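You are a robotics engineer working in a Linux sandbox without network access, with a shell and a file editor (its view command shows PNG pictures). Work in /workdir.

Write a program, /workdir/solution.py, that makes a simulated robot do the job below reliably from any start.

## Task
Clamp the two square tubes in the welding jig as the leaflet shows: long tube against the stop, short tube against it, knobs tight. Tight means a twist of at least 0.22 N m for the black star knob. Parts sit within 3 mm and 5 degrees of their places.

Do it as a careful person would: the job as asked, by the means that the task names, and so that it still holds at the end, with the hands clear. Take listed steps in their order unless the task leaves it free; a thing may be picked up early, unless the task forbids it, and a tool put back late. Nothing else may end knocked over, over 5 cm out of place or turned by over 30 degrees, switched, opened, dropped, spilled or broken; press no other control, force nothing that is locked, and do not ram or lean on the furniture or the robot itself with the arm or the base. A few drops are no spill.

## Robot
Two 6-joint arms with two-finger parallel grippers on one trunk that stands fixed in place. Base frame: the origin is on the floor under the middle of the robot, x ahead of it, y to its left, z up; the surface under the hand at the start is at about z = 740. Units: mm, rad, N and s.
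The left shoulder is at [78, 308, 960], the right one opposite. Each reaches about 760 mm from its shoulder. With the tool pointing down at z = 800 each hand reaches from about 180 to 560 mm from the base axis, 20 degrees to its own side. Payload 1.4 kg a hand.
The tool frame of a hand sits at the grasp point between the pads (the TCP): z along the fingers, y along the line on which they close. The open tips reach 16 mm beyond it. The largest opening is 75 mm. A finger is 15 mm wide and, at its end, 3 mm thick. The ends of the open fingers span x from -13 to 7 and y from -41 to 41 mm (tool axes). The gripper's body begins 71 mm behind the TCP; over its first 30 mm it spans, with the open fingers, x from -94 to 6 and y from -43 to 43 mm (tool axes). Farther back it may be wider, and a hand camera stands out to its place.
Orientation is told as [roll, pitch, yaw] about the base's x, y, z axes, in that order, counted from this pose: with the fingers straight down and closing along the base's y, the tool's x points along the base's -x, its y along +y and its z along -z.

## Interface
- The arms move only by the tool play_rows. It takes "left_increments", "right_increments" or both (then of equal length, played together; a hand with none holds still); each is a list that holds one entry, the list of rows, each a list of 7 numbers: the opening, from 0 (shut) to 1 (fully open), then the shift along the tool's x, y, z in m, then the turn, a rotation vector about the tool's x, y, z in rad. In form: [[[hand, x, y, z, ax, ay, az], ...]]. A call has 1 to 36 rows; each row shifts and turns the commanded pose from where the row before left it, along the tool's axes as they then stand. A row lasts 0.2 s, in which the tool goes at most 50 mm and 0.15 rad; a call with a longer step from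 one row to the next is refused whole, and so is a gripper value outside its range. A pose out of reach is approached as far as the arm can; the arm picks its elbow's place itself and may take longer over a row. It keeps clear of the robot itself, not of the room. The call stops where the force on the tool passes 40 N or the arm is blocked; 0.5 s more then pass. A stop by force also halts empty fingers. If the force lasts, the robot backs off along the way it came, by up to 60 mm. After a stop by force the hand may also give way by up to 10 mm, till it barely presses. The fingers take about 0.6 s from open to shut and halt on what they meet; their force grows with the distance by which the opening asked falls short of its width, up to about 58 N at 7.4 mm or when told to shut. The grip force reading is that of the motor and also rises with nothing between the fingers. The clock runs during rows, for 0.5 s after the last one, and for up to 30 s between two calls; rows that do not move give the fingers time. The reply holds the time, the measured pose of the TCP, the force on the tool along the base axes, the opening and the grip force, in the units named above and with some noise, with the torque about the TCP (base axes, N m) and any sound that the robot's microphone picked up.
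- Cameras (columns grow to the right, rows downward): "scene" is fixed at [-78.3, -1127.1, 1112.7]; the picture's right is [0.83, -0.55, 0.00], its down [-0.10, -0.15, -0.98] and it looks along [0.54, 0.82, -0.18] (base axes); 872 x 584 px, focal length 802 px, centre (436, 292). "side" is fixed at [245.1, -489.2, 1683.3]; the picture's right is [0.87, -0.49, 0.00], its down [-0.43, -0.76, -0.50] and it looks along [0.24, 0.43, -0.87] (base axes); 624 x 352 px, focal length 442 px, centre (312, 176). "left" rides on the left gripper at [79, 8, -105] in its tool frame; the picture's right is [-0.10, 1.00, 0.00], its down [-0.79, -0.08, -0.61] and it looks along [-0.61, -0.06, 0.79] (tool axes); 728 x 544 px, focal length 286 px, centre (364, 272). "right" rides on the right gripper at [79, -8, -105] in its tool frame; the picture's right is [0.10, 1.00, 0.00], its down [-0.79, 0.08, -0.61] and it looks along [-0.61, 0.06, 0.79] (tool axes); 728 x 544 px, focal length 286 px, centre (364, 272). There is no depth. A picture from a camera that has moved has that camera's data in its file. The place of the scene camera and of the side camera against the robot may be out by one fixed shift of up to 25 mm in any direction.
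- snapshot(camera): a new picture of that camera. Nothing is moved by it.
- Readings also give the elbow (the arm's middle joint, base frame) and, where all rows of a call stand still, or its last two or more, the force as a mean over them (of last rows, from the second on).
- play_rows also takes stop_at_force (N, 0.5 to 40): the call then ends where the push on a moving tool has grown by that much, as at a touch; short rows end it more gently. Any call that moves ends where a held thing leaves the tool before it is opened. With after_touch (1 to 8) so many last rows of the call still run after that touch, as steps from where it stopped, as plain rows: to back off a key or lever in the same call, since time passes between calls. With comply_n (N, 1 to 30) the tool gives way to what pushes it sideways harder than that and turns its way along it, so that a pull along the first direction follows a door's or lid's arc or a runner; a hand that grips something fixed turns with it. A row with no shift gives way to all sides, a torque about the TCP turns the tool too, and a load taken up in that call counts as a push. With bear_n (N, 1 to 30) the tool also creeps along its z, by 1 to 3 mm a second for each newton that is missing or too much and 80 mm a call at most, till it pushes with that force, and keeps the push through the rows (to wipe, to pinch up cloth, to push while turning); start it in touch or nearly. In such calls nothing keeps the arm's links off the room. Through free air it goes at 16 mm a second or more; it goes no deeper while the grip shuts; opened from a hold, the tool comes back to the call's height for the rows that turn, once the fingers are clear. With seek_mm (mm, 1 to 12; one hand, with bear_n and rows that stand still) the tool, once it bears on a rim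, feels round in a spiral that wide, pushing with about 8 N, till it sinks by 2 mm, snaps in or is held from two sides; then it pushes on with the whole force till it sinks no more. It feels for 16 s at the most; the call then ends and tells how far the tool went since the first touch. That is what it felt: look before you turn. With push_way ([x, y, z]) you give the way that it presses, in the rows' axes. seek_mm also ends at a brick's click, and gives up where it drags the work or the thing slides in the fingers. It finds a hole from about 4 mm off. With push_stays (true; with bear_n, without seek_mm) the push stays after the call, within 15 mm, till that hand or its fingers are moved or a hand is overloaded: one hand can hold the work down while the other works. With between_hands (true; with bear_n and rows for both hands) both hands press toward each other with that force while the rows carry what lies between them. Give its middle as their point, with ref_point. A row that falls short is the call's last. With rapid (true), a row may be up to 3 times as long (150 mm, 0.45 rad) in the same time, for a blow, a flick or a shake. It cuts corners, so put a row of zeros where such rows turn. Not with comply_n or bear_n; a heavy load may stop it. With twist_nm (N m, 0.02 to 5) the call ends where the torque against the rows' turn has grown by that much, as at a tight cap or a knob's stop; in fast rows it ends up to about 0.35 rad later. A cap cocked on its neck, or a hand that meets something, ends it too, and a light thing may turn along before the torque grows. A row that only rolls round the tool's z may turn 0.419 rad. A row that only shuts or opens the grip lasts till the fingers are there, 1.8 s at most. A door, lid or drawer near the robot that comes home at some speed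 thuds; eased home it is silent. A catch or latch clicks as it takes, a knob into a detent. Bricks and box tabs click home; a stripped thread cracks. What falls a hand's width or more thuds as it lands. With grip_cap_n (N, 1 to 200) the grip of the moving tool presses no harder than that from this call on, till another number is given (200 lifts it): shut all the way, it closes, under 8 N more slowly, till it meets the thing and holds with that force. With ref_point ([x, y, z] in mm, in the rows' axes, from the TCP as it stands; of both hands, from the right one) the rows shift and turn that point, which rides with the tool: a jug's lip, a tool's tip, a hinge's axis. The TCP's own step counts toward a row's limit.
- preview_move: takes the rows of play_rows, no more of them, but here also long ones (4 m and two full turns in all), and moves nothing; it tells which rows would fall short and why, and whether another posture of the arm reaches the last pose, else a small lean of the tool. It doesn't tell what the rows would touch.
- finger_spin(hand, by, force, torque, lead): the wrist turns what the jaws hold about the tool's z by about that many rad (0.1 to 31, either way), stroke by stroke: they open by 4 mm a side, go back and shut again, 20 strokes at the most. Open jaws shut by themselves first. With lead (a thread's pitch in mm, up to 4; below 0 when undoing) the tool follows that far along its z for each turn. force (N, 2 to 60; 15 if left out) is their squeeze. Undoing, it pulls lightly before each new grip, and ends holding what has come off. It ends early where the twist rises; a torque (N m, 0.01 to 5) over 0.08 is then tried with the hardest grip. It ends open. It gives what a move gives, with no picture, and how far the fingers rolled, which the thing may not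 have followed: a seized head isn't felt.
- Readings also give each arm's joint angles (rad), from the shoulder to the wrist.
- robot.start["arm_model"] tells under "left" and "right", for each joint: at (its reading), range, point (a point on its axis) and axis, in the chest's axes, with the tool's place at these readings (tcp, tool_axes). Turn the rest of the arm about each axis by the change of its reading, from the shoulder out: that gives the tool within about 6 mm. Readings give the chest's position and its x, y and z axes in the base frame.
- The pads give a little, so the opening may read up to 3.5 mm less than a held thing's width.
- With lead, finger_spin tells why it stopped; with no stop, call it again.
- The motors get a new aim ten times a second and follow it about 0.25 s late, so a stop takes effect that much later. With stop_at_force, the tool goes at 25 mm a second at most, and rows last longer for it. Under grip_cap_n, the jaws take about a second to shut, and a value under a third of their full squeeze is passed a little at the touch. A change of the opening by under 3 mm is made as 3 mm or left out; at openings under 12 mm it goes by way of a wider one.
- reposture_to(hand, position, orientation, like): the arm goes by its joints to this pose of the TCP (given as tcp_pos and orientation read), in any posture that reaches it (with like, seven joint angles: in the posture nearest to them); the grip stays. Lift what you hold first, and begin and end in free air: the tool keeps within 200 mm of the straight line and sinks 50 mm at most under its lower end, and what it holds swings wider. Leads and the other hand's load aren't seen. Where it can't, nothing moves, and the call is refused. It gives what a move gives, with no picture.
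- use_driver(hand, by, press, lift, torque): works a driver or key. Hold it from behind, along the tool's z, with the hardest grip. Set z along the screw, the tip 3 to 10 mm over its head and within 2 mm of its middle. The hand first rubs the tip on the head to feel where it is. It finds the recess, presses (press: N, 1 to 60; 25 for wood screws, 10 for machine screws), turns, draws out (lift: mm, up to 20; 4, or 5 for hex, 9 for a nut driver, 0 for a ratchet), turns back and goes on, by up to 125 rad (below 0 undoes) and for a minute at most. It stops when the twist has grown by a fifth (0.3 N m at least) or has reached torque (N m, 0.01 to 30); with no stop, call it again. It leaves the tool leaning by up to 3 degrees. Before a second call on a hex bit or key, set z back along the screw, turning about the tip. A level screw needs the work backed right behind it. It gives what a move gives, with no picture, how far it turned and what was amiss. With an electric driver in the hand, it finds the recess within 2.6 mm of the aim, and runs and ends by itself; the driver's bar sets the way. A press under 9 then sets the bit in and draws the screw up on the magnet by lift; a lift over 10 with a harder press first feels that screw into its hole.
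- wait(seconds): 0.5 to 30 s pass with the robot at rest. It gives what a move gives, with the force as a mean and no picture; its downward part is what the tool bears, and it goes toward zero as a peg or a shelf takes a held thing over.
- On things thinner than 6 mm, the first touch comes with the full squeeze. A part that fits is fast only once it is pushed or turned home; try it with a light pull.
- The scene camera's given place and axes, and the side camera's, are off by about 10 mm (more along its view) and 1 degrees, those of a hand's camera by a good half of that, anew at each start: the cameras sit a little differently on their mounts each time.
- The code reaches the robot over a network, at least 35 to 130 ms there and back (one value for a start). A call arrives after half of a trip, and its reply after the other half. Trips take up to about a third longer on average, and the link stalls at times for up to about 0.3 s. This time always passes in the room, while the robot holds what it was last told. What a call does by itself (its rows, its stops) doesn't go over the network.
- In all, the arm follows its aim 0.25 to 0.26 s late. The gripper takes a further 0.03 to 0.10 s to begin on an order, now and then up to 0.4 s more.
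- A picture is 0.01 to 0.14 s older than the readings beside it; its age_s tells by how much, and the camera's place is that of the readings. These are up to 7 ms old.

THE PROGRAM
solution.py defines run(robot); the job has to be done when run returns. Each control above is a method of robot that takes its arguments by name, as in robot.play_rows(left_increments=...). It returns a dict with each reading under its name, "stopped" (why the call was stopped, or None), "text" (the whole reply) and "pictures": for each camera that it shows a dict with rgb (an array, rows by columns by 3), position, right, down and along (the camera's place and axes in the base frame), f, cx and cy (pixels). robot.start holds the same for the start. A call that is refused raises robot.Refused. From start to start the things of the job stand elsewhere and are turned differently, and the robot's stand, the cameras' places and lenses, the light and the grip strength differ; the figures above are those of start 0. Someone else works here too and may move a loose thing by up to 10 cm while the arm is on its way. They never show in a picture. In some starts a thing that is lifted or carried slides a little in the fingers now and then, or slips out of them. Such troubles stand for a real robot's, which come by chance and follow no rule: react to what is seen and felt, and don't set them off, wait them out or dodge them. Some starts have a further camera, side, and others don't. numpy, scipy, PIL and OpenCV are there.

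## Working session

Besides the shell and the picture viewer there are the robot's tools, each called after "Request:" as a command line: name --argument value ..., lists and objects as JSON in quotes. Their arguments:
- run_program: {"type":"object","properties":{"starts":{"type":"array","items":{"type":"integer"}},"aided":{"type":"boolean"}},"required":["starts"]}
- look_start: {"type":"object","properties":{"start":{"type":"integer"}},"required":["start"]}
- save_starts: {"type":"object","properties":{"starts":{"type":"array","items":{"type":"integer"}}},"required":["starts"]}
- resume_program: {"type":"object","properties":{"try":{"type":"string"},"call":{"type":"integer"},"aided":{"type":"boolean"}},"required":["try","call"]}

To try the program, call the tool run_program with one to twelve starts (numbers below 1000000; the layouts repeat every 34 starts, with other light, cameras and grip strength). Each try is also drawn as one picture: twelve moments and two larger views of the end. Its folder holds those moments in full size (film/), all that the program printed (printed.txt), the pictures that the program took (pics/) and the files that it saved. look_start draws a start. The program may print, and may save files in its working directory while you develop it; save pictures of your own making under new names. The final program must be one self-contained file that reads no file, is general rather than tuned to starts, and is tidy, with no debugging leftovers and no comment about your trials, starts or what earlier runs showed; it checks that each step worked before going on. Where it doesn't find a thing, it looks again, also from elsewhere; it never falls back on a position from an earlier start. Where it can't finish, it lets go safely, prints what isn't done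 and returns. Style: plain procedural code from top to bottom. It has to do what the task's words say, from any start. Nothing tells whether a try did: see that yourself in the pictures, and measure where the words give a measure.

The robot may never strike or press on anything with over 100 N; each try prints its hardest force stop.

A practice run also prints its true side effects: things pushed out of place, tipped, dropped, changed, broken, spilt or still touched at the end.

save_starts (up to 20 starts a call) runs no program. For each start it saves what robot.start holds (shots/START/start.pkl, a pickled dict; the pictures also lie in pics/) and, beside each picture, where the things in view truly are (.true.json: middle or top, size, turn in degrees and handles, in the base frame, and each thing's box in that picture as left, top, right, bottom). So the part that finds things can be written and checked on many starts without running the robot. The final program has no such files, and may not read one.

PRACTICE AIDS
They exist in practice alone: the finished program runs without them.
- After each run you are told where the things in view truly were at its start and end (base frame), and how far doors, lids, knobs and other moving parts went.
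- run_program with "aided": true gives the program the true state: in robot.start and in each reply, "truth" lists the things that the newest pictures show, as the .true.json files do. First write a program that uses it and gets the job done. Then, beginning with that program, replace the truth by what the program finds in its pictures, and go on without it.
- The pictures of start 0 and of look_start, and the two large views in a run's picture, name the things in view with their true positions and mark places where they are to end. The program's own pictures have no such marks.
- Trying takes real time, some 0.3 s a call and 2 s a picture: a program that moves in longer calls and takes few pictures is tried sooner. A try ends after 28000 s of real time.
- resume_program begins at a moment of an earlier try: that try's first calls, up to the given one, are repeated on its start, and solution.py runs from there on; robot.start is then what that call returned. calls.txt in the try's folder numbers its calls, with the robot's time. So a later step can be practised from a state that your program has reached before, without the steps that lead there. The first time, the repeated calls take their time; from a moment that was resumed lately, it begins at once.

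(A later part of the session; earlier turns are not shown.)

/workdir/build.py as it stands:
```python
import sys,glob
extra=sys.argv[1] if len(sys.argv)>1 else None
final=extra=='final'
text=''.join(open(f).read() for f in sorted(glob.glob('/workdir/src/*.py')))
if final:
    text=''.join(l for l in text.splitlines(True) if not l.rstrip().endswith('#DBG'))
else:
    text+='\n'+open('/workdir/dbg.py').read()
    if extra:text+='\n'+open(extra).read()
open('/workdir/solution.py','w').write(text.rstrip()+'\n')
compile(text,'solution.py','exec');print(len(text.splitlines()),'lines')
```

```bash
cd /workdir && for s in 238 68; do tail -22 runs/045_start$s/calls.txt | tr '\n' ';'; echo; ls runs/045_start$s/film | tr '\n' ' '; echo; sed -n '/^long tube/,$p' runs/045_start$s/log.txt | cut -c1-150| head -30; done; ls runs/045_start68/pics | tail -6
```

```text
109 211.8 s play_rows;110 211.9 s snapshot;111 213.5 s play_rows;112 214.9 s play_rows;113 216.1 s play_rows;114 217.3 s play_rows;115 218.5 s play_rows;116 220.1 s play_rows;117 221.3 s play_rows;118 223.6 s play_rows;119 225.5 s play_rows;120 233.4 s play_rows;121 234.6 s play_rows;122 239.5 s play_rows;123 243.8 s play_rows;124 243.9 s snapshot;125 247.1 s play_rows;126 247.2 s snapshot;127 249.0 s play_rows;128 249.1 s snapshot;129 251.9 s play_rows;130 252.0 s snapshot;
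00_0s.png 01_20s.png 02_33s.png 03_54s.png 04_73s.png 05_85s.png 06_105s.png 07_117s.png 08_147s.png 09_179s.png 10_220s.png 11_252s.png 
long tube right 14.3 direct 25 no 1 tilt [-48.13  17.99] [ 176.6  -306.07  -13.19] 0.4
  refit long tube 0.84 246 [ 2.36 -1.56 -2.29 -0.3  -0.12 -0.33]
  at grip [ 2.27 -1.09  1.91  0.11 -0.43 -0.14] [4.6 1.2 0.4] slant 27.0
  closed [12.8   3.07 11.08  0.83 -4.42 -0.52] 24.2 [-2.4 -1.   1.2] 57.4
  stopped: stopped in row 36 (right hand): the held thing left the tool; the commanded pose is now the measured one []
== checkpoint 121 stage t 207.9 234.6 views 53 MB 415 cpu 49.04
   cand long tube False [-122.98   46.5 ] score 0.86 946 tint 1.52 [-125.55   44.95  -14.72] 0.3
long tube left 4.46 direct 25 no 2 tilt [-35.76   0.18] [-125.55   44.95  -13.05] 0.3
105 168.7 s snapshot;106 199.9 s play_rows;107 203.7 s play_rows;108 203.8 s snapshot;109 205.5 s play_rows;110 206.9 s play_rows;111 208.1 s play_rows;112 209.3 s play_rows;113 210.5 s play_rows;114 212.1 s play_rows;115 213.3 s play_rows;116 215.5 s play_rows;117 217.6 s play_rows;118 226.0 s play_rows;119 229.1 s play_rows;120 229.1 s snapshot;121 233.0 s play_rows;122 234.3 s play_rows;123 235.7 s play_rows;124 236.9 s play_rows;125 238.2 s play_rows;126 240.0 s play_rows;
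00_0s.png 01_20s.png 02_33s.png 03_53s.png 04_70s.png 05_81s.png 06_102s.png 07_116s.png 08_140s.png 09_169s.png 10_210s.png 11_240s.png 
long tube right 14.5 direct 25 no 1 tilt [-48.21  18.  ] [ 176.32 -307.33  -13.04] 0.47
  refit long tube 0.76 235 [ 4.21 -1.22 -0.54 -0.04 -1.3  -0.26]
  at grip [ 2.3   0.45  3.41  0.07 -0.43  0.07] [1.9 0.4 0.3] slant 27.0
  closed [12.93  3.51  6.18  0.86 -3.25 -0.36] 24.6 [ 3.9 -0.3  3.3] 57.4
  stopped: stopped in row 36 (right hand): the arm was blocked; the commanded pose is now the measured one []
  in hand None 0.73 93 [-1.12 -0.01  3.6  -0.17  2.4  -0.1 ] width 24.4
    stage -3.0 [-3.39  5.21  5.09  1.24  0.58  0.95] [ 0.5 -0.4 -0.8]
    stage 2.0 [-1.91  6.96  2.34  1.53 -0.06  1.14] [-2.1 -2.   0.8]
    stage 7.0 [-0.82  6.3   2.24  1.59 -0.08  1.08] [-1.8 -0.9  3.3]
== checkpoint 126 stage t 199.9 240.0 views 53 MB 418 cpu 51.25
long tube right 4.62 direct 25 no 1 tilt [-48.   0.] [-122.47   55.02  -13.5 ] 179.99
129_left.json
129_left.png
133_right.json
133_right.png
147_right.json
147_right.png
```

```bash
cd /workdir && python3 lint.py; awk 'length>120 && !/#DBG/' src/*.py; python3 build.py final; wc -l solution.py; python3 -c "import ast;ast.parse(open('solution.py').read())"; diff solution.py final_v1.py; cp solution.py final_v2.py
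```

```text
unused top ['run']
attrs never read {'gauge'}
2096 lines
2096 solution.py
591c591
<         marks = [clarity / view.arm.sharpness * np.exp(-0.5 * (offsets - rates @ moves[view]) ** 2)
---
>         marks = [clarity * np.exp(-0.5 * (offsets - rates @ moves[view]) ** 2)
934c934
<     """Find the plate, set the arm's base frame by it, and judge by its edges how sharp the camera is."""
---
>     """Find the plate and set the arm's base frame by it."""
936c936
<     for attempt in range(10):
---
>     for _ in range(10):
944,945c944
<         if size(fit.pose[:2, 3]) < 35 and abs(heading(fit.pose)) < 0.2 and fit.score > 0.74 - 0.04 * attempt:
<             arm.sharpness = np.clip(fit.score / 0.89, 0.7, 1) ** 0.5
---
>         if size(fit.pose[:2, 3]) < 35 and abs(heading(fit.pose)) < 0.2 and fit.score > 0.7:
980,981c979
<                      sightings=[], sharpness=1, sense=np.zeros(6), opening=FULL_OPENING, held=None, grip=None,
<                      aim_known=False)
---
>                      sightings=[], sense=np.zeros(6), opening=FULL_OPENING, held=None, grip=None, aim_known=False)
```

Request:
run_program --starts '[210,211,212,213,214,215,216,217,218,219]'

```text
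start 210: the program ran to its end; ended at 1143 s after 533 calls; force stops 0; side effects: none; picture: runs/046_start210/film.png
truly, at the start (base frame, mm): fixture plate middle [540.0, 80.0, 781.0], turned -90.0 degrees; blue tube cradle middle [440.0, 380.0, 762.0], turned -90.0 degrees; blue tube cradle middle [471.0, 460.0, 751.0], turned -60.0 degrees; blue tube cradle middle [520.0, 380.0, 762.0], turned -90.0 degrees; blue tube cradle middle [520.0, 300.0, 762.0], turned -90.0 degrees; orange end stop middle [688.0, 393.0, 751.0], turned 88.0 degrees; long square tube middle [681.0, -229.0, 765.0], turned -26.0 degrees; short square tube middle [547.0, -225.0, 770.0], turned -94.0 degrees; red clamp bridge middle [494.0, -223.0, 778.0], turned -88.0 degrees; black star knob middle [428.0, -119.0, 772.0], turned 23.0 degrees; black star knob middle [392.0, -314.0, 772.0], turned 22.0 degrees; locator rack middle [520.0, 340.0, 749.0], turned -90.0 degrees; tube board middle [502.0, -222.0, 749.0], turned -94.0 degrees
truly, at the end (base frame, mm): fixture plate middle [540.0, 80.0, 781.0], turned -90.0 degrees; blue tube cradle middle [540.0, 80.0, 770.0], turned -180.0 degrees; blue tube cradle middle [490.0, 80.0, 770.0], turned -180.0 degrees; blue tube cradle middle [590.0, 130.0, 770.0], turned -89.0 degrees; blue tube cradle middle [590.0, 30.0, 770.0], turned -90.0 degrees; orange end stop middle [591.0, 181.0, 775.0], turned 11.0 degrees; long square tube middle [591.0, 69.0, 786.0], turned 90.0 degrees; short square tube middle [518.0, 80.0, 786.0], turned 180.0 degrees; red clamp bridge middle [516.0, 81.0, 786.0], turned -90.0 degrees; black star knob middle [515.0, 125.0, 821.0], turned 25.0 degrees; black star knob middle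 [515.0, 35.0, 821.0], turned -58.0 degrees; locator rack middle [519.0, 340.0, 749.0], turned -90.0 degrees; tube board middle [502.0, -222.0, 749.0], turned -94.0 degrees

start 211: the program ran to its end; ended at 1157 s after 516 calls; force stops 0; side effects: none; picture: runs/046_start211/film.png
truly, at the start (base frame, mm): fixture plate middle [490.0, -20.0, 781.0], turned -90.0 degrees; blue tube cradle middle [293.0, 314.0, 760.0], turned -25.0 degrees; blue tube cradle middle [533.0, 366.0, 760.0], turned 27.0 degrees; blue tube cradle middle [470.0, 280.0, 762.0], turned -90.0 degrees; blue tube cradle middle [470.0, 200.0, 762.0], turned -90.0 degrees; orange end stop middle [550.0, 240.0, 767.0], turned -90.0 degrees; long square tube middle [581.0, -307.0, 770.0], turned 92.0 degrees; short square tube middle [509.0, -320.0, 770.0], turned -91.0 degrees; red clamp bridge middle [444.0, -319.0, 778.0], turned -91.0 degrees; black star knob middle [282.0, -298.0, 757.0], turned -90.0 degrees; black star knob middle [268.0, -363.0, 754.0], turned 89.0 degrees; locator rack middle [470.0, 240.0, 749.0], turned -90.0 degrees; tube board middle [464.0, -319.0, 749.0], turned -91.0 degrees
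truly, at the end (base frame, mm): fixture plate middle [490.0, -20.0, 781.0], turned -90.0 degrees; blue tube cradle middle [440.0, -20.0, 770.0], turned -179.0 degrees; blue tube cradle middle [540.0, 30.0, 770.0], turned -90.0 degrees; blue tube cradle middle [490.0, -20.0, 770.0], turned -179.0 degrees; blue tube cradle middle [540.0, -70.0, 770.0], turned -90.0 degrees; orange end stop middle [541.0, 81.0, 775.0], turned -101.0 degrees; long square tube middle [541.0, -31.0, 786.0], turned 90.0 degrees; short square tube middle [468.0, -20.0, 786.0], turned -179.0 degrees; red clamp bridge middle [466.0, -20.0, 786.0], turned -90.0 degrees; black star knob middle [465.0, -65.0, 821.0], turned 115.0 degrees; black star knob middle [465.0, 25.0, 821.0], turned -49.0 degrees; tube board middle [464.0, -319.0, 749.0], turned -91.0 degrees; locator rack middle [470.0, 240.0, 749.0], turned -90.0 degrees

start 212: the program ran to its end; ended at 1136 s after 533 calls; force stops 0; side effects: none; picture: runs/046_start212/film.png
truly, at the start (base frame, mm): fixture plate middle [390.0, 30.0, 781.0], turned -90.0 degrees; blue tube cradle middle [477.0, 431.0, 760.0], turned -11.0 degrees; blue tube cradle middle [207.0, 343.0, 760.0], turned 47.0 degrees; blue tube cradle middle [370.0, 330.0, 762.0], turned -90.0 degrees; blue tube cradle middle [370.0, 250.0, 762.0], turned -90.0 degrees; orange end stop middle [604.0, 296.0, 765.0], turned 174.0 degrees; long square tube middle [477.0, -259.0, 770.0], turned -65.0 degrees; short square tube middle [399.0, -252.0, 770.0], turned -84.0 degrees; red clamp bridge middle [334.0, -259.0, 778.0], turned -84.0 degrees; black star knob middle [233.0, -210.0, 772.0], turned -25.0 degrees; black star knob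 middle [300.0, -379.0, 772.0], turned -93.0 degrees; locator rack middle [370.0, 290.0, 749.0], turned -90.0 degrees; tube board middle [354.0, -257.0, 749.0], turned -84.0 degrees
truly, at the end (base frame, mm): fixture plate middle [390.0, 30.0, 781.0], turned -90.0 degrees; blue tube cradle middle [440.0, 81.0, 770.0], turned -90.0 degrees; blue tube cradle middle [340.0, 30.0, 770.0], turned 1.0 degrees; blue tube cradle middle [390.0, 30.0, 770.0], turned 179.0 degrees; blue tube cradle middle [440.0, -20.0, 770.0], turned -90.0 degrees; orange end stop middle [440.0, 131.0, 775.0], turned 116.0 degrees; long square tube middle [441.0, 19.0, 786.0], turned 90.0 degrees; short square tube middle [366.0, 30.0, 786.0], turned -180.0 degrees; red clamp bridge middle [366.0, 30.0, 786.0], turned -90.0 degrees; black star knob middle [365.0, -15.0, 821.0], turned 57.0 degrees; black star knob middle [365.0, 75.0, 821.0], turned 75.0 degrees; locator rack middle [370.0, 290.0, 749.0], turned -90.0 degrees; tube board middle [354.0, -257.0, 749.0], turned -84.0 degrees

start 213: the program ran to its end; ended at 1141 s after 522 calls; force stops 0; side effects: none; picture: runs/046_start213/film.png
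truly, at the start (base frame, mm): fixture plate middle [440.0, 30.0, 781.0], turned -90.0 degrees; blue tube cradle middle [325.0, 465.0, 760.0], turned 73.0 degrees; blue tube cradle middle [305.0, -77.0, 760.0], turned 125.0 degrees; blue tube cradle middle [420.0, 330.0, 762.0], turned -90.0 degrees; blue tube cradle middle [420.0, 250.0, 762.0], turned -90.0 degrees; orange end stop middle [500.0, 290.0, 767.0], turned -90.0 degrees; long square tube middle [589.0, -274.0, 766.0], turned -153.0 degrees; short square tube middle [460.0, -258.0, 770.0], turned -93.0 degrees; red clamp bridge middle [395.0, -255.0, 778.0], turned -93.0 degrees; black star knob middle [280.0, -218.0, 772.0], turned -125.0 degrees; black star knob middle [411.0, -364.0, 772.0], turned 146.0 degrees; tube board middle [415.0, -256.0, 749.0], turned -93.0 degrees; locator rack middle [420.0, 290.0, 749.0], turned -90.0 degrees
truly, at the end (base frame, mm): fixture plate middle [440.0, 30.0, 781.0], turned -90.0 degrees; blue tube cradle middle [490.0, -20.0, 770.0], turned 90.0 degrees; blue tube cradle middle [490.0, 80.0, 770.0], turned 90.0 degrees; blue tube cradle middle [390.0, 30.0, 770.0], turned -180.0 degrees; blue tube cradle middle [440.0, 30.0, 770.0], turned 0.0 degrees; orange end stop middle [490.0, 130.0, 775.0], turned -104.0 degrees; long square tube middle [491.0, 19.0, 786.0], turned -90.0 degrees; short square tube middle [418.0, 30.0, 786.0], turned -179.0 degrees; red clamp bridge middle [415.0, 31.0, 786.0], turned -90.0 degrees; black star knob middle [415.0, -15.0, 821.0], turned -121.0 degrees; black star knob middle [415.0, 75.0, 821.0], turned 148.0 degrees; locator rack middle [420.0, 290.0, 749.0], turned -90.0 degrees; tube board middle [415.0, -256.0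, 749.0], turned -93.0 degrees
Trying again: the cradle slipped out of the fingers

start 214: the program ran to its end; ended at 1175 s after 537 calls; force stops 0; side effects: none; picture: runs/046_start214/film.png
truly, at the start (base frame, mm): fixture plate middle [440.0, 80.0, 781.0], turned -90.0 degrees; blue tube cradle middle [279.0, 472.0, 760.0], turned 75.0 degrees; blue tube cradle middle [237.0, 392.0, 760.0], turned 107.0 degrees; blue tube cradle middle [420.0, 380.0, 762.0], turned -90.0 degrees; blue tube cradle middle [420.0, 300.0, 762.0], turned -90.0 degrees; orange end stop middle [590.0, 379.0, 751.0], turned -95.0 degrees; long square tube middle [568.0, -194.0, 766.0], turned 125.0 degrees; short square tube middle [450.0, -205.0, 770.0], turned -91.0 degrees; red clamp bridge middle [385.0, -203.0, 778.0], turned -91.0 degrees; black star knob middle [245.0, -149.0, 754.0], turned -129.0 degrees; black star knob middle [374.0, -313.0, 772.0], turned -162.0 degrees; locator rack middle [420.0, 340.0, 749.0], turned -90.0 degrees; tube board middle [405.0, -204.0, 749.0], turned -91.0 degrees
truly, at the end (base frame, mm): fixture plate middle [440.0, 80.0, 781.0], turned -90.0 degrees; blue tube cradle middle [490.0, 130.0, 770.0], turned -90.0 degrees; blue tube cradle middle [390.0, 80.0, 770.0], turned 1.0 degrees; blue tube cradle middle [490.0, 31.0, 770.0], turned 90.0 degrees; blue tube cradle middle [440.0, 80.0, 770.0], turned -180.0 degrees; orange end stop middle [490.0, 181.0, 775.0], turned 128.0 degrees; long square tube middle [491.0, 69.0, 786.0], turned 90.0 degrees; short square tube middle [417.0, 80.0, 786.0], turned -180.0 degrees; red clamp bridge middle [416.0, 80.0, 786.0], turned -90.0 degrees; black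 star knob middle [415.0, 35.0, 821.0], turned 12.0 degrees; black star knob middle [415.0, 125.0, 821.0], turned 148.0 degrees; locator rack middle [419.0, 340.0, 749.0], turned -90.0 degrees; tube board middle [405.0, -204.0, 749.0], turned -91.0 degrees

start 215: the program ran to its end; ended at 1255 s after 604 calls; force stops 0; side effects: none; picture: runs/046_start215/film.png
truly, at the start (base frame, mm): fixture plate middle [540.0, 130.0, 781.0], turned -90.0 degrees; blue tube cradle middle [425.0, 543.0, 760.0], turned -104.0 degrees; blue tube cradle middle [344.0, 466.0, 760.0], turned -86.0 degrees; blue tube cradle middle [520.0, 430.0, 762.0], turned -90.0 degrees; blue tube cradle middle [520.0, 350.0, 762.0], turned -90.0 degrees; orange end stop middle [600.0, 390.0, 767.0], turned -90.0 degrees; long square tube middle [616.0, -176.0, 770.0], turned -91.0 degrees; short square tube middle [551.0, -174.0, 770.0], turned -91.0 degrees; red clamp bridge middle [492.0, -125.0, 778.0], turned -75.0 degrees; black star knob middle [385.0, -96.0, 772.0], turned -50.0 degrees; black star knob middle [384.0, -201.0, 772.0], turned -119.0 degrees; locator rack middle [520.0, 390.0, 749.0], turned -90.0 degrees; tube board middle [506.0, -173.0, 749.0], turned -91.0 degrees
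truly, at the end (base frame, mm): fixture plate middle [540.0, 130.0, 781.0], turned -90.0 degrees; blue tube cradle middle [590.0, 181.0, 770.0], turned -90.0 degrees; blue tube cradle middle [540.0, 131.0, 770.0], turned -179.0 degrees; blue tube cradle middle [490.0, 130.0, 770.0], turned -179.0 degrees; blue tube cradle middle [590.0, 80.0, 770.0], turned -90.0 degrees; orange end stop middle [590.0, 231.0, 775.0], turned -95.0 degrees; long square tube middle [591.0, 119.0, 786.0], turned -90.0 degrees; short square tube middle [518.0, 130.0, 786.0], turned -179.0 degrees; red clamp bridge middle [515.0, 130.0, 786.0], turned -90.0 degrees; black star knob middle [515.0, 175.0, 821.0], turned -33.0 degrees; black star knob middle [515.0, 85.0, 821.0], turned -112.0 degrees; locator rack middle [519.0, 390.0, 749.0], turned -90.0 degrees
Trying again: the cradle slipped out of the fingers
Trying again: the short tube is no longer where it was

start 216: the program ran to its end; ended at 1247 s after 618 calls; force stops 0; side effects: none; picture: runs/046_start216/film.png
truly, at the start (base frame, mm): fixture plate middle [540.0, 80.0, 781.0], turned -90.0 degrees; blue tube cradle middle [349.0, 421.0, 760.0], turned 106.0 degrees; blue tube cradle middle [606.0, 458.0, 760.0], turned 18.0 degrees; blue tube cradle middle [520.0, 380.0, 762.0], turned -90.0 degrees; blue tube cradle middle [520.0, 300.0, 762.0], turned -90.0 degrees; orange end stop middle [600.0, 340.0, 767.0], turned -90.0 degrees; long square tube middle [627.0, -204.0, 770.0], turned -92.0 degrees; short square tube middle [562.0, -201.0, 770.0], turned -92.0 degrees; red clamp bridge middle [497.0, -199.0, 778.0], turned -92.0 degrees; black star knob middle [398.0, -119.0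, 772.0], turned -109.0 degrees; black star knob middle [334.0, -241.0, 754.0], turned 90.0 degrees; locator rack middle [520.0, 340.0, 749.0], turned -90.0 degrees; tube board middle [517.0, -200.0, 749.0], turned -92.0 degrees
truly, at the end (base frame, mm): fixture plate middle [540.0, 80.0, 781.0], turned -90.0 degrees; blue tube cradle middle [490.0, 81.0, 770.0], turned 0.0 degrees; blue tube cradle middle [540.0, 81.0, 770.0], turned 0.0 degrees; blue tube cradle middle [590.0, 31.0, 770.0], turned -90.0 degrees; blue tube cradle middle [590.0, 131.0, 770.0], turned -90.0 degrees; orange end stop middle [590.0, 181.0, 775.0], turned -101.0 degrees; long square tube middle [591.0, 69.0, 786.0], turned -90.0 degrees; short square tube middle [518.0, 81.0, 786.0], turned 179.0 degrees; red clamp bridge middle [516.0, 81.0, 786.0], turned -90.0 degrees; black star knob middle [515.0, 125.0, 821.0], turned -92.0 degrees; black star knob middle [515.0, 35.0, 821.0], turned 114.0 degrees; locator rack middle [519.0, 339.0, 749.0], turned -90.0 degrees
Trying again: the cradle slipped out of the fingers
Trying again: the short tube is no longer where it was

start 217: the program ran to its end; ended at 1230 s after 558 calls; force stops 0; side effects: none; picture: runs/046_start217/film.png
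truly, at the start (base frame, mm): fixture plate middle [440.0, 30.0, 781.0], turned -90.0 degrees; blue tube cradle middle [490.0, 408.0, 760.0], turned -2.0 degrees; blue tube cradle middle [330.0, 423.0, 760.0], turned 169.0 degrees; blue tube cradle middle [420.0, 330.0, 762.0], turned -90.0 degrees; blue tube cradle middle [420.0, 250.0, 762.0], turned -90.0 degrees; orange end stop middle [500.0, 290.0, 767.0], turned -90.0 degrees; long square tube middle [577.0, -228.0, 765.0], turned 130.0 degrees; short square tube middle [448.0, -261.0, 770.0], turned -88.0 degrees; red clamp bridge middle [377.0, -272.0, 778.0], turned 108.0 degrees; black star knob middle [266.0, -210.0, 772.0], turned 123.0 degrees; black star knob middle [337.0, -399.0, 756.0], turned 138.0 degrees; locator rack middle [420.0, 290.0, 749.0], turned -90.0 degrees; tube board middle [403.0, -263.0, 749.0], turned -88.0 degrees
truly, at the end (base frame, mm): fixture plate middle [440.0, 30.0, 781.0], turned -90.0 degrees; blue tube cradle middle [490.0, 81.0, 770.0], turned -90.0 degrees; blue tube cradle middle [440.0, 30.0, 770.0], turned -180.0 degrees; blue tube cradle middle [390.0, 30.0, 770.0], turned 1.0 degrees; blue tube cradle middle [490.0, -20.0, 770.0], turned -90.0 degrees; orange end stop middle [490.0, 131.0, 775.0], turned -104.0 degrees; long square tube middle [490.0, 19.0, 786.0], turned -90.0 degrees; short square tube middle [418.0, 31.0, 786.0], turned -180.0 degrees; red clamp bridge middle [416.0, 30.0, 786.0], turned -90.0 degrees; black star knob middle [415.0, 75.0, 821.0], turned 44.0 degrees; black star knob middle [415.0, -15.0, 821.0], turned 41.0 degrees; tube board middle [403.0, -263.0, 749.0], turned -88.0 degrees; locator rack middle [420.0, 290.0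, 749.0], turned -90.0 degrees
Trying again: the cradle slipped out of the fingers

start 218: the program ran to its end; ended at 1437 s after 710 calls; force stops 0; side effects: none; picture: runs/046_start218/film.png
truly, at the start (base frame, mm): fixture plate middle [540.0, 80.0, 781.0], turned -90.0 degrees; blue tube cradle middle [586.0, 463.0, 760.0], turned 62.0 degrees; blue tube cradle middle [357.0, 447.0, 760.0], turned 10.0 degrees; blue tube cradle middle [520.0, 380.0, 762.0], turned -90.0 degrees; blue tube cradle middle [520.0, 300.0, 762.0], turned -90.0 degrees; orange end stop middle [600.0, 340.0, 767.0], turned -90.0 degrees; long square tube middle [586.0, -205.0, 770.0], turned -89.0 degrees; short square tube middle [526.0, -236.0, 770.0], turned -104.0 degrees; red clamp bridge middle [463.0, -250.0, 778.0], turned 82.0 degrees; black star knob middle [415.0, -116.0, 772.0], turned 35.0 degrees; black star knob middle [307.0, -285.0, 757.0], turned -93.0 degrees; locator rack middle [520.0, 340.0, 749.0], turned -90.0 degrees; tube board middle [476.0, -206.0, 749.0], turned -89.0 degrees
truly, at the end (base frame, mm): fixture plate middle [540.0, 80.0, 781.0], turned -90.0 degrees; blue tube cradle middle [590.0, 30.0, 770.0], turned 90.0 degrees; blue tube cradle middle [590.0, 130.0, 770.0], turned -90.0 degrees; blue tube cradle middle [540.0, 80.0, 770.0], turned -180.0 degrees; blue tube cradle middle [490.0, 80.0, 770.0], turned 180.0 degrees; orange end stop middle [590.0, 180.0, 775.0], turned -116.0 degrees; long square tube middle [590.0, 69.0, 786.0], turned -91.0 degrees; short square tube middle [518.0, 80.0, 786.0], turned 179.0 degrees; red clamp bridge middle [516.0, 81.0, 786.0], turned 90.0 degrees; black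 star knob middle [515.0, 125.0, 821.0], turned -58.0 degrees; black star knob middle [515.0, 35.0, 821.0], turned 129.0 degrees; locator rack middle [519.0, 340.0, 749.0], turned -90.0 degrees; tube board middle [476.0, -206.0, 749.0], turned -89.0 degrees
Trying again: the short tube is no longer where it was
Trying again: the knob is no longer where it was

start 219: the program ran to its end; ended at 1158 s after 556 calls; force stops 0; side effects: none; picture: runs/046_start219/film.png
truly, at the start (base frame, mm): fixture plate middle [540.0, 180.0, 781.0], turned -90.0 degrees; blue tube cradle middle [366.0, 539.0, 760.0], turned 76.0 degrees; blue tube cradle middle [466.0, 600.0, 760.0], turned 35.0 degrees; blue tube cradle middle [520.0, 480.0, 762.0], turned -90.0 degrees; blue tube cradle middle [520.0, 400.0, 762.0], turned -90.0 degrees; orange end stop middle [600.0, 440.0, 767.0], turned -90.0 degrees; long square tube middle [620.0, -115.0, 770.0], turned -90.0 degrees; short square tube middle [555.0, -115.0, 770.0], turned -90.0 degrees; red clamp bridge middle [483.0, -152.0, 778.0], turned -70.0 degrees; black star knob middle [374.0, -86.0, 772.0], turned -7.0 degrees; black star knob middle [377.0, -148.0, 772.0], turned 114.0 degrees; locator rack middle [520.0, 440.0, 749.0], turned -90.0 degrees; tube board middle [510.0, -115.0, 749.0], turned -90.0 degrees
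truly, at the end (base frame, mm): fixture plate middle [540.0, 180.0, 781.0], turned -90.0 degrees; blue tube cradle middle [590.0, 230.0, 770.0], turned 90.0 degrees; blue tube cradle middle [540.0, 180.0, 770.0], turned 0.0 degrees; blue tube cradle middle [490.0, 180.0, 770.0], turned 180.0 degrees; blue tube cradle middle [590.0, 130.0, 770.0], turned -90.0 degrees; orange end stop middle [590.0, 280.0, 775.0], turned -106.0 degrees; long square tube middle [591.0, 169.0, 786.0], turned 90.0 degrees; short square tube middle [518.0, 181.0, 786.0], turned -180.0 degrees; red clamp bridge middle [516.0, 180.0, 786.0], turned -90.0 degrees; black star knob middle [515.0, 225.0, 821.0], turned 31.0 degrees; black star knob middle [515.0, 135.0, 821.0], turned 149.0 degrees; locator rack middle [520.0, 440.0, 749.0], turned -90.0 degrees
```

```bash
cd /workdir && ls runs/046_start210 && for s in 210 211 212 213 214 215 216 217 218 219; do echo "== $s"; cat runs/046_start$s/printed.txt; done; tail -25 runs/046_start210/calls.txt | cut -c1-220; grep -n "TIGHT" solution.py
```

```text
calls.txt
film
film.png
pics
printed.txt
solution.py
== 210
== 211
== 212
== 213
Trying again: the cradle slipped out of the fingers
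== 214
== 215
Trying again: the cradle slipped out of the fingers
Trying again: the short tube is no longer where it was
== 216
Trying again: the cradle slipped out of the fingers
Trying again: the short tube is no longer where it was
== 217
Trying again: the cradle slipped out of the fingers
== 218
Trying again: the short tube is no longer where it was
Trying again: the knob is no longer where it was
== 219
509 1091.6 s play_rows
510 1097.3 s play_rows
511 1098.5 s play_rows
512 1104.5 s play_rows
513 1105.6 s play_rows
514 1112.2 s play_rows
515 1113.3 s play_rows
516 1119.3 s play_rows
517 1121.0 s play_rows
518 1121.9 s play_rows
519 1123.1 s play_rows
520 1124.2 s play_rows
521 1125.4 s play_rows
522 1126.6 s play_rows
523 1127.7 s play_rows
524 1128.9 s play_rows
525 1130.0 s play_rows
526 1131.2 s play_rows
527 1132.3 s play_rows
528 1133.7 s play_rows
529 1134.8 s play_rows
530 1137.0 s play_rows
531 1137.0 s snapshot
532 1138.5 s play_rows
533 1143.1 s play_rows
1883:TIGHT = 0.48
1899:            if np.mean(twists[-2:]) > TIGHT:
```

View /workdir/runs/046_start218/film.png

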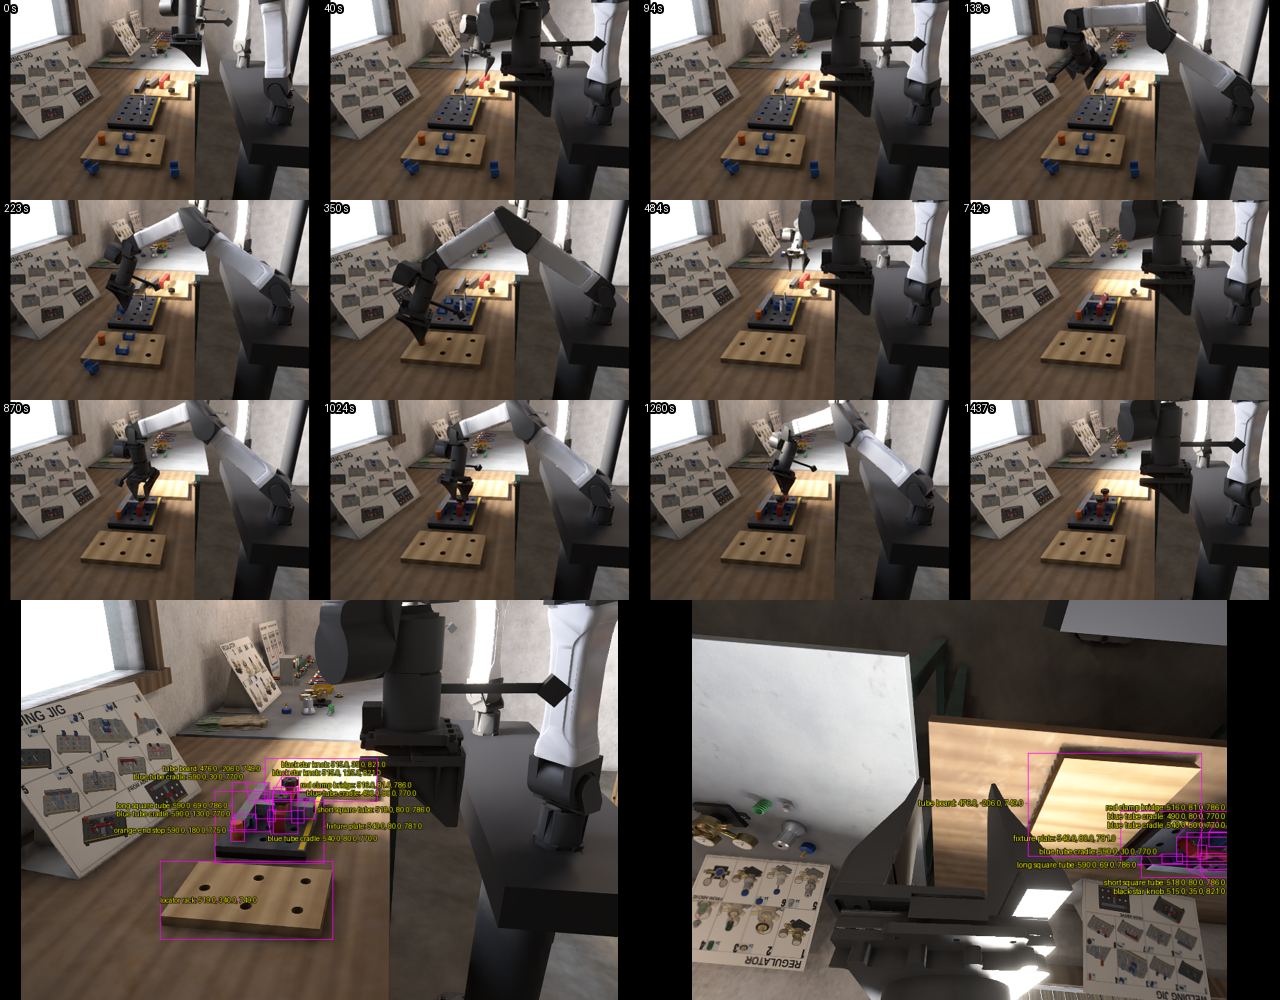

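```bash
cd /workdir && sed -n 1878,2096p solution.py
```

```text
# ---------------------------------------------------------------- screwing

THREAD_LENGTH, THREAD_PITCH = 7.3, 1.25
KNOB_WIDTH = 35.4
TIGHT = 0.48


def turn_knob(arm, poses, start, end):
    """One stroke; where the knob resists, on by small steps. Tells whether it has become tight."""
    angle = start
    while angle < end - 1:
        stroke = eased(arm, poses(np.r_[np.arange(angle + 10, end, 10), end]))[0]
        if follow(arm, stroke, 0.65, free=False, twist_nm=0.3):
            return False
        angle = max(angle + 1, angle - miss(arm, poses([angle])[0])[5] / DEG)
        twists = [0.0]
        while angle < end + 6 and (len(twists) < 5 or max(twists[-2:]) > 0.12):
            angle += 3
            follow(arm, eased(arm, poses([angle]))[0], free=False)
            twists.append(arm.reply[arm.hand + "_ft_torque"][2])
            if np.mean(twists[-2:]) > TIGHT:
                return True
    return False


def screw_down(cell, knob, goal):
    """Turn a knob that sits on its stud, stroke by stroke, till it is tight."""
    plan = plan_strokes(cell, knob, goal)
    if not np.isfinite(plan.cost):
        raise Trouble("no hand can turn the knob")
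    arm, height = plan.arm, np.clip(knob.pose[2, 3] - goal[2, 3], 0, THREAD_LENGTH)

    def poses(angles, rise=0):
        return goal @ frames((max(height, 0) + rise) * Z, spins(2, -np.array(angles) * DEG)) @ plan.tool

    take_turn(cell, arm)
    arm.opening = KNOB_WIDTH + 2 * FINGER_ROOM
    travel_above(cell, arm, poses([plan.start])[0], 35)
    goal = plate_in(cell, look(arm)) @ goal
    settle(arm, poses([plan.start])[0], 2)
    tight = False
    while not tight and height > -THREAD_LENGTH:
        set_fingers(arm, 0)
        if not 26 < arm.width < KNOB_WIDTH + 2:
            break
        tight = turn_knob(arm, functools.partial(poses, rise=-2 * (height > 4)), plan.start, plan.end)
        height -= THREAD_PITCH * (plan.end - plan.start) / 360
        if not tight:
            set_fingers(arm, KNOB_WIDTH + 2 * FINGER_ROOM)
            follow(arm, eased(arm, poses(np.arange(plan.end, plan.start - 1, -10)))[0])
    arm.held, arm.held_width, arm.grip = knob, KNOB_WIDTH, inverse(plan.tool)
    let_go(arm)
    return tight


# ---------------------------------------------------------------- the job

TUBE_LEVEL = 20.5
STEPS = [("cradle", spun(Z, PI / 2, (50, 50, 0))), ("cradle", spun(Z, PI / 2, (50, -50, 0))),
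         ("cradle", frame((0, 0, 0))), ("cradle", frame((-50, 0, 0))), ("stop", frame((50, 100, 0))),
         ("long tube", spun(Z, PI / 2, (50, -11.5, TUBE_LEVEL))), ("short tube", frame((-22.5, 0, TUBE_LEVEL))),
         ("bridge", frame((-25, 0, 0)))] + [("knob", frame((*stud, 41))) for stud in STUDS]
# How far above its place a thing first meets the jig.
ENTRY = {"cradle": PIN, "stop": PIN, "long tube": 16, "short tube": 16, "bridge": STUD_TOP - 33, "knob": STUD_TOP - 41}


def get_ready(cell):
    """Calibrate both arms and find the parts."""
    for arm in cell.arms:
        park(cell, arm)
    views = []
    for arm in cell.arms[::-1]:
        take_turn(cell, arm)
        arm.base = cell.arms[-1].base
        lock_on_plate(cell, arm)
        views += gauge_arm(cell, arm)
        views += look_over(cell, arm, np.array(SURVEY) * [1, SIDE[arm.hand]], 2)
    for view in views:
        view.tool = true_tool(view.arm, view.joints, view.sense)
        view.camera = view.tool @ camera_mount(view.arm.hand, view.arm.flaws)
    cell.ground = BENCH
    detect(cell, views)
    for slab in [thing for thing in cell.things if thing.kind in SLABS]:
        refit(cell, slab, best_views(views, middle_of(slab), [], 8), rest_leeway(slab.kind))
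    for kind in [kind for kind in STOCK if missing(cell, kind)][:1]:
        look_for(cell, kind)


def next_stage(cell, kind, goal, failures):
    """The plan that takes a thing of this kind one stage toward its place."""
    entry = shifted(goal, -TUBE_GAPS.get(kind, 0) * goal[:3, 0])
    loose = [thing for thing in cell.things if thing.kind == kind and not thing.placed]
    in_the_way = [thing for thing in loose if distance_from(cell.things[0], middle_of(thing)) < 0]
    plans = [plan_transfer(cell, thing, entry, failures) for thing in in_the_way or loose]
    plan = min(plans, key=lambda plan: plan.cost)
    return plan


def carry_out(cell, plan):
    """Pick the thing up and put it where the plan says. Returns it if it has arrived in the jig."""
    if not np.isfinite(plan.cost):
        drag(cell, plan.thing)
        return None
    pick_up(cell, plan)
    arm, kind, tool = plan.arm, plan.thing.kind, plan.target @ inverse(plan.arm.grip)
    if not plan.direct:
        set_down(cell, arm, tool)
        return None
    travel_above(cell, arm, tool, 38 if kind in TUBES else ENTRY[kind] + 12)
    seat(cell, arm, plan.target, ENTRY[kind])
    let_go(arm)
    return plan.thing


def has_arrived(thing, goal):
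    """Whether a knob already sits on the goal's stud, or a tube lies in its cradles."""
    offset = carry(inverse(goal), thing.pose[:3, 3])
    if thing.kind in TUBES:
        return size(offset[1:]) < 3 and -22 < offset[0] < 3 and abs(thing.pose[:3, 0] @ goal[:3, 0]) > np.cos(3 * DEG)
    return thing.kind == "knob" and slope(thing.pose) < 0.2 and size(offset[:2]) < 4 and offset[2] < ENTRY["knob"] - 3


def check_place(cell, thing, goal):
    """Judge whether the thing is placed, with more pictures where one leaves doubt. Tells whether they show it."""
    model, arm = SHAPES[thing.kind], cell.working
    alike = min((goal @ likeness for likeness, _ in likenesses(thing.kind)), key=lambda pose: size(pose - thing.pose))
    prior = leeway((5, 0.7, 1) if thing.kind in TUBES else (0.5, 0.5, 4), (3, 3, 6), goal[:3, :3])
    turns = {"cradle": range(-75, 91, 15), "knob": range(0, 60, 15)}.get(thing.kind, [0])
    guesses = [thing.pose] + [alike @ spun(Z, angle * DEG) for angle in turns]
    guesses += [shifted(guess, rise * Z) for guess in guesses[1:] for rise in (6, 12)]
    guesses += [shifted(alike, -gap * goal[:3, 0]) for gap in (4, 8, 12, 16) if thing.kind in TUBES]
    views = [look(arm)]
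    for more in (0, 2, 2):
        views += look_at(cell, arm, carry(goal, model.middle), 150, 200, more) if more else []
        for view in views[-more:]:
            view.camera = inverse(plate_in(cell, view)) @ view.camera
        fit = best_of(fit_pose(views, model, guess, prior, others_than(cell, thing), slack=0.3) for guess in guesses)
        error = difference(fit.pose, alike, np.zeros(3)) * [1, 1, 1, 1, 1, thing.kind not in ROUND]
        if fit.score > 0.55 and is_fixed(fit, goal[:3, 0]) and size(error[:3]) < 2.6 and size(error[3:]) < 4 * DEG:
            thing.pose, thing.placed = goal, True
            return True
    if fit.score > 0.55:
        thing.pose, thing.placed = fit.pose, False
    return fit.score > 0.55


def finish(cell, thing, goal):
    """Push a tube home or screw a knob tight, and check that the thing sits right."""
    if thing.kind in TUBES:
        shove(cell, thing, goal)
    fast = thing.kind != "knob" or screw_down(cell, thing, goal)
    if not check_place(cell, thing, goal):
        lose(cell, thing, "is not in its place")
    thing.placed = thing.placed and fast
    if not thing.placed:
        raise Trouble("the %s does not sit right" % thing.kind)


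def is_upset(cell):
    """Look whether a mishap has turned an empty cradle or shifted a tube that isn't clamped yet."""
    placed = [thing for thing in cell.things if thing.placed]
    tubes = [thing for thing in placed if thing.kind in TUBES]
    empty = [thing for thing in placed
             if thing.kind == "cradle" and all(distance_from(tube, middle_of(thing)) > 0 for tube in tubes)]
    movable = [] if any(thing.kind == "knob" for thing in placed) else empty + tubes
    for thing in movable:
        check_place(cell, thing, thing.pose)
    return not all(thing.placed for thing in movable)


def install(cell, kind, goal):
    """Bring a thing into its place, trying again where something goes wrong. Leaves off if that upsets the jig."""
    failures, mishap = [], False
    for _ in range(12):
        if missing(cell, kind):
            look_for(cell, kind)
        loose = [thing for thing in cell.things if thing.kind == kind and not thing.placed]
        if not loose:
            raise Trouble("the %s is not to be found" % kind)
        if mishap and is_upset(cell):
            return
        plan, mishap = None, False
        try:
            thing = next((thing for thing in loose if has_arrived(thing, goal)), None)
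            if not thing:
                plan = next_stage(cell, kind, goal, failures)
                thing = carry_out(cell, plan)
            if thing:
                finish(cell, thing, goal)
                return
        except Trouble as trouble:
            print("Trying again:", trouble)
            failures, mishap = failures + [plan] * bool(plan), True
            free_hand(cell, cell.working)
    raise Trouble("the %s does not get into its place" % kind)


def steps_undone(cell):
    placed = [thing for thing in cell.things if thing.placed]
    return [(kind, goal) for kind, goal in STEPS
            if not any(thing.kind == kind and np.array_equal(thing.pose, goal) for thing in placed)]


def run(robot):
    cell = set_up(robot)
    try:
        get_ready(cell)
        for _ in range(2 * len(STEPS)):
            if steps_undone(cell):
                install(cell, *steps_undone(cell)[0])
    except (Trouble, robot.Refused) as trouble:
        print("Stopped:", trouble)
    for arm in cell.arms:
        with contextlib.suppress(Trouble, robot.Refused):
            free_hand(cell, arm)
            park(cell, arm)
    if steps_undone(cell):
        print("Not done:", ", ".join(kind for kind, _ in steps_undone(cell)))
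```

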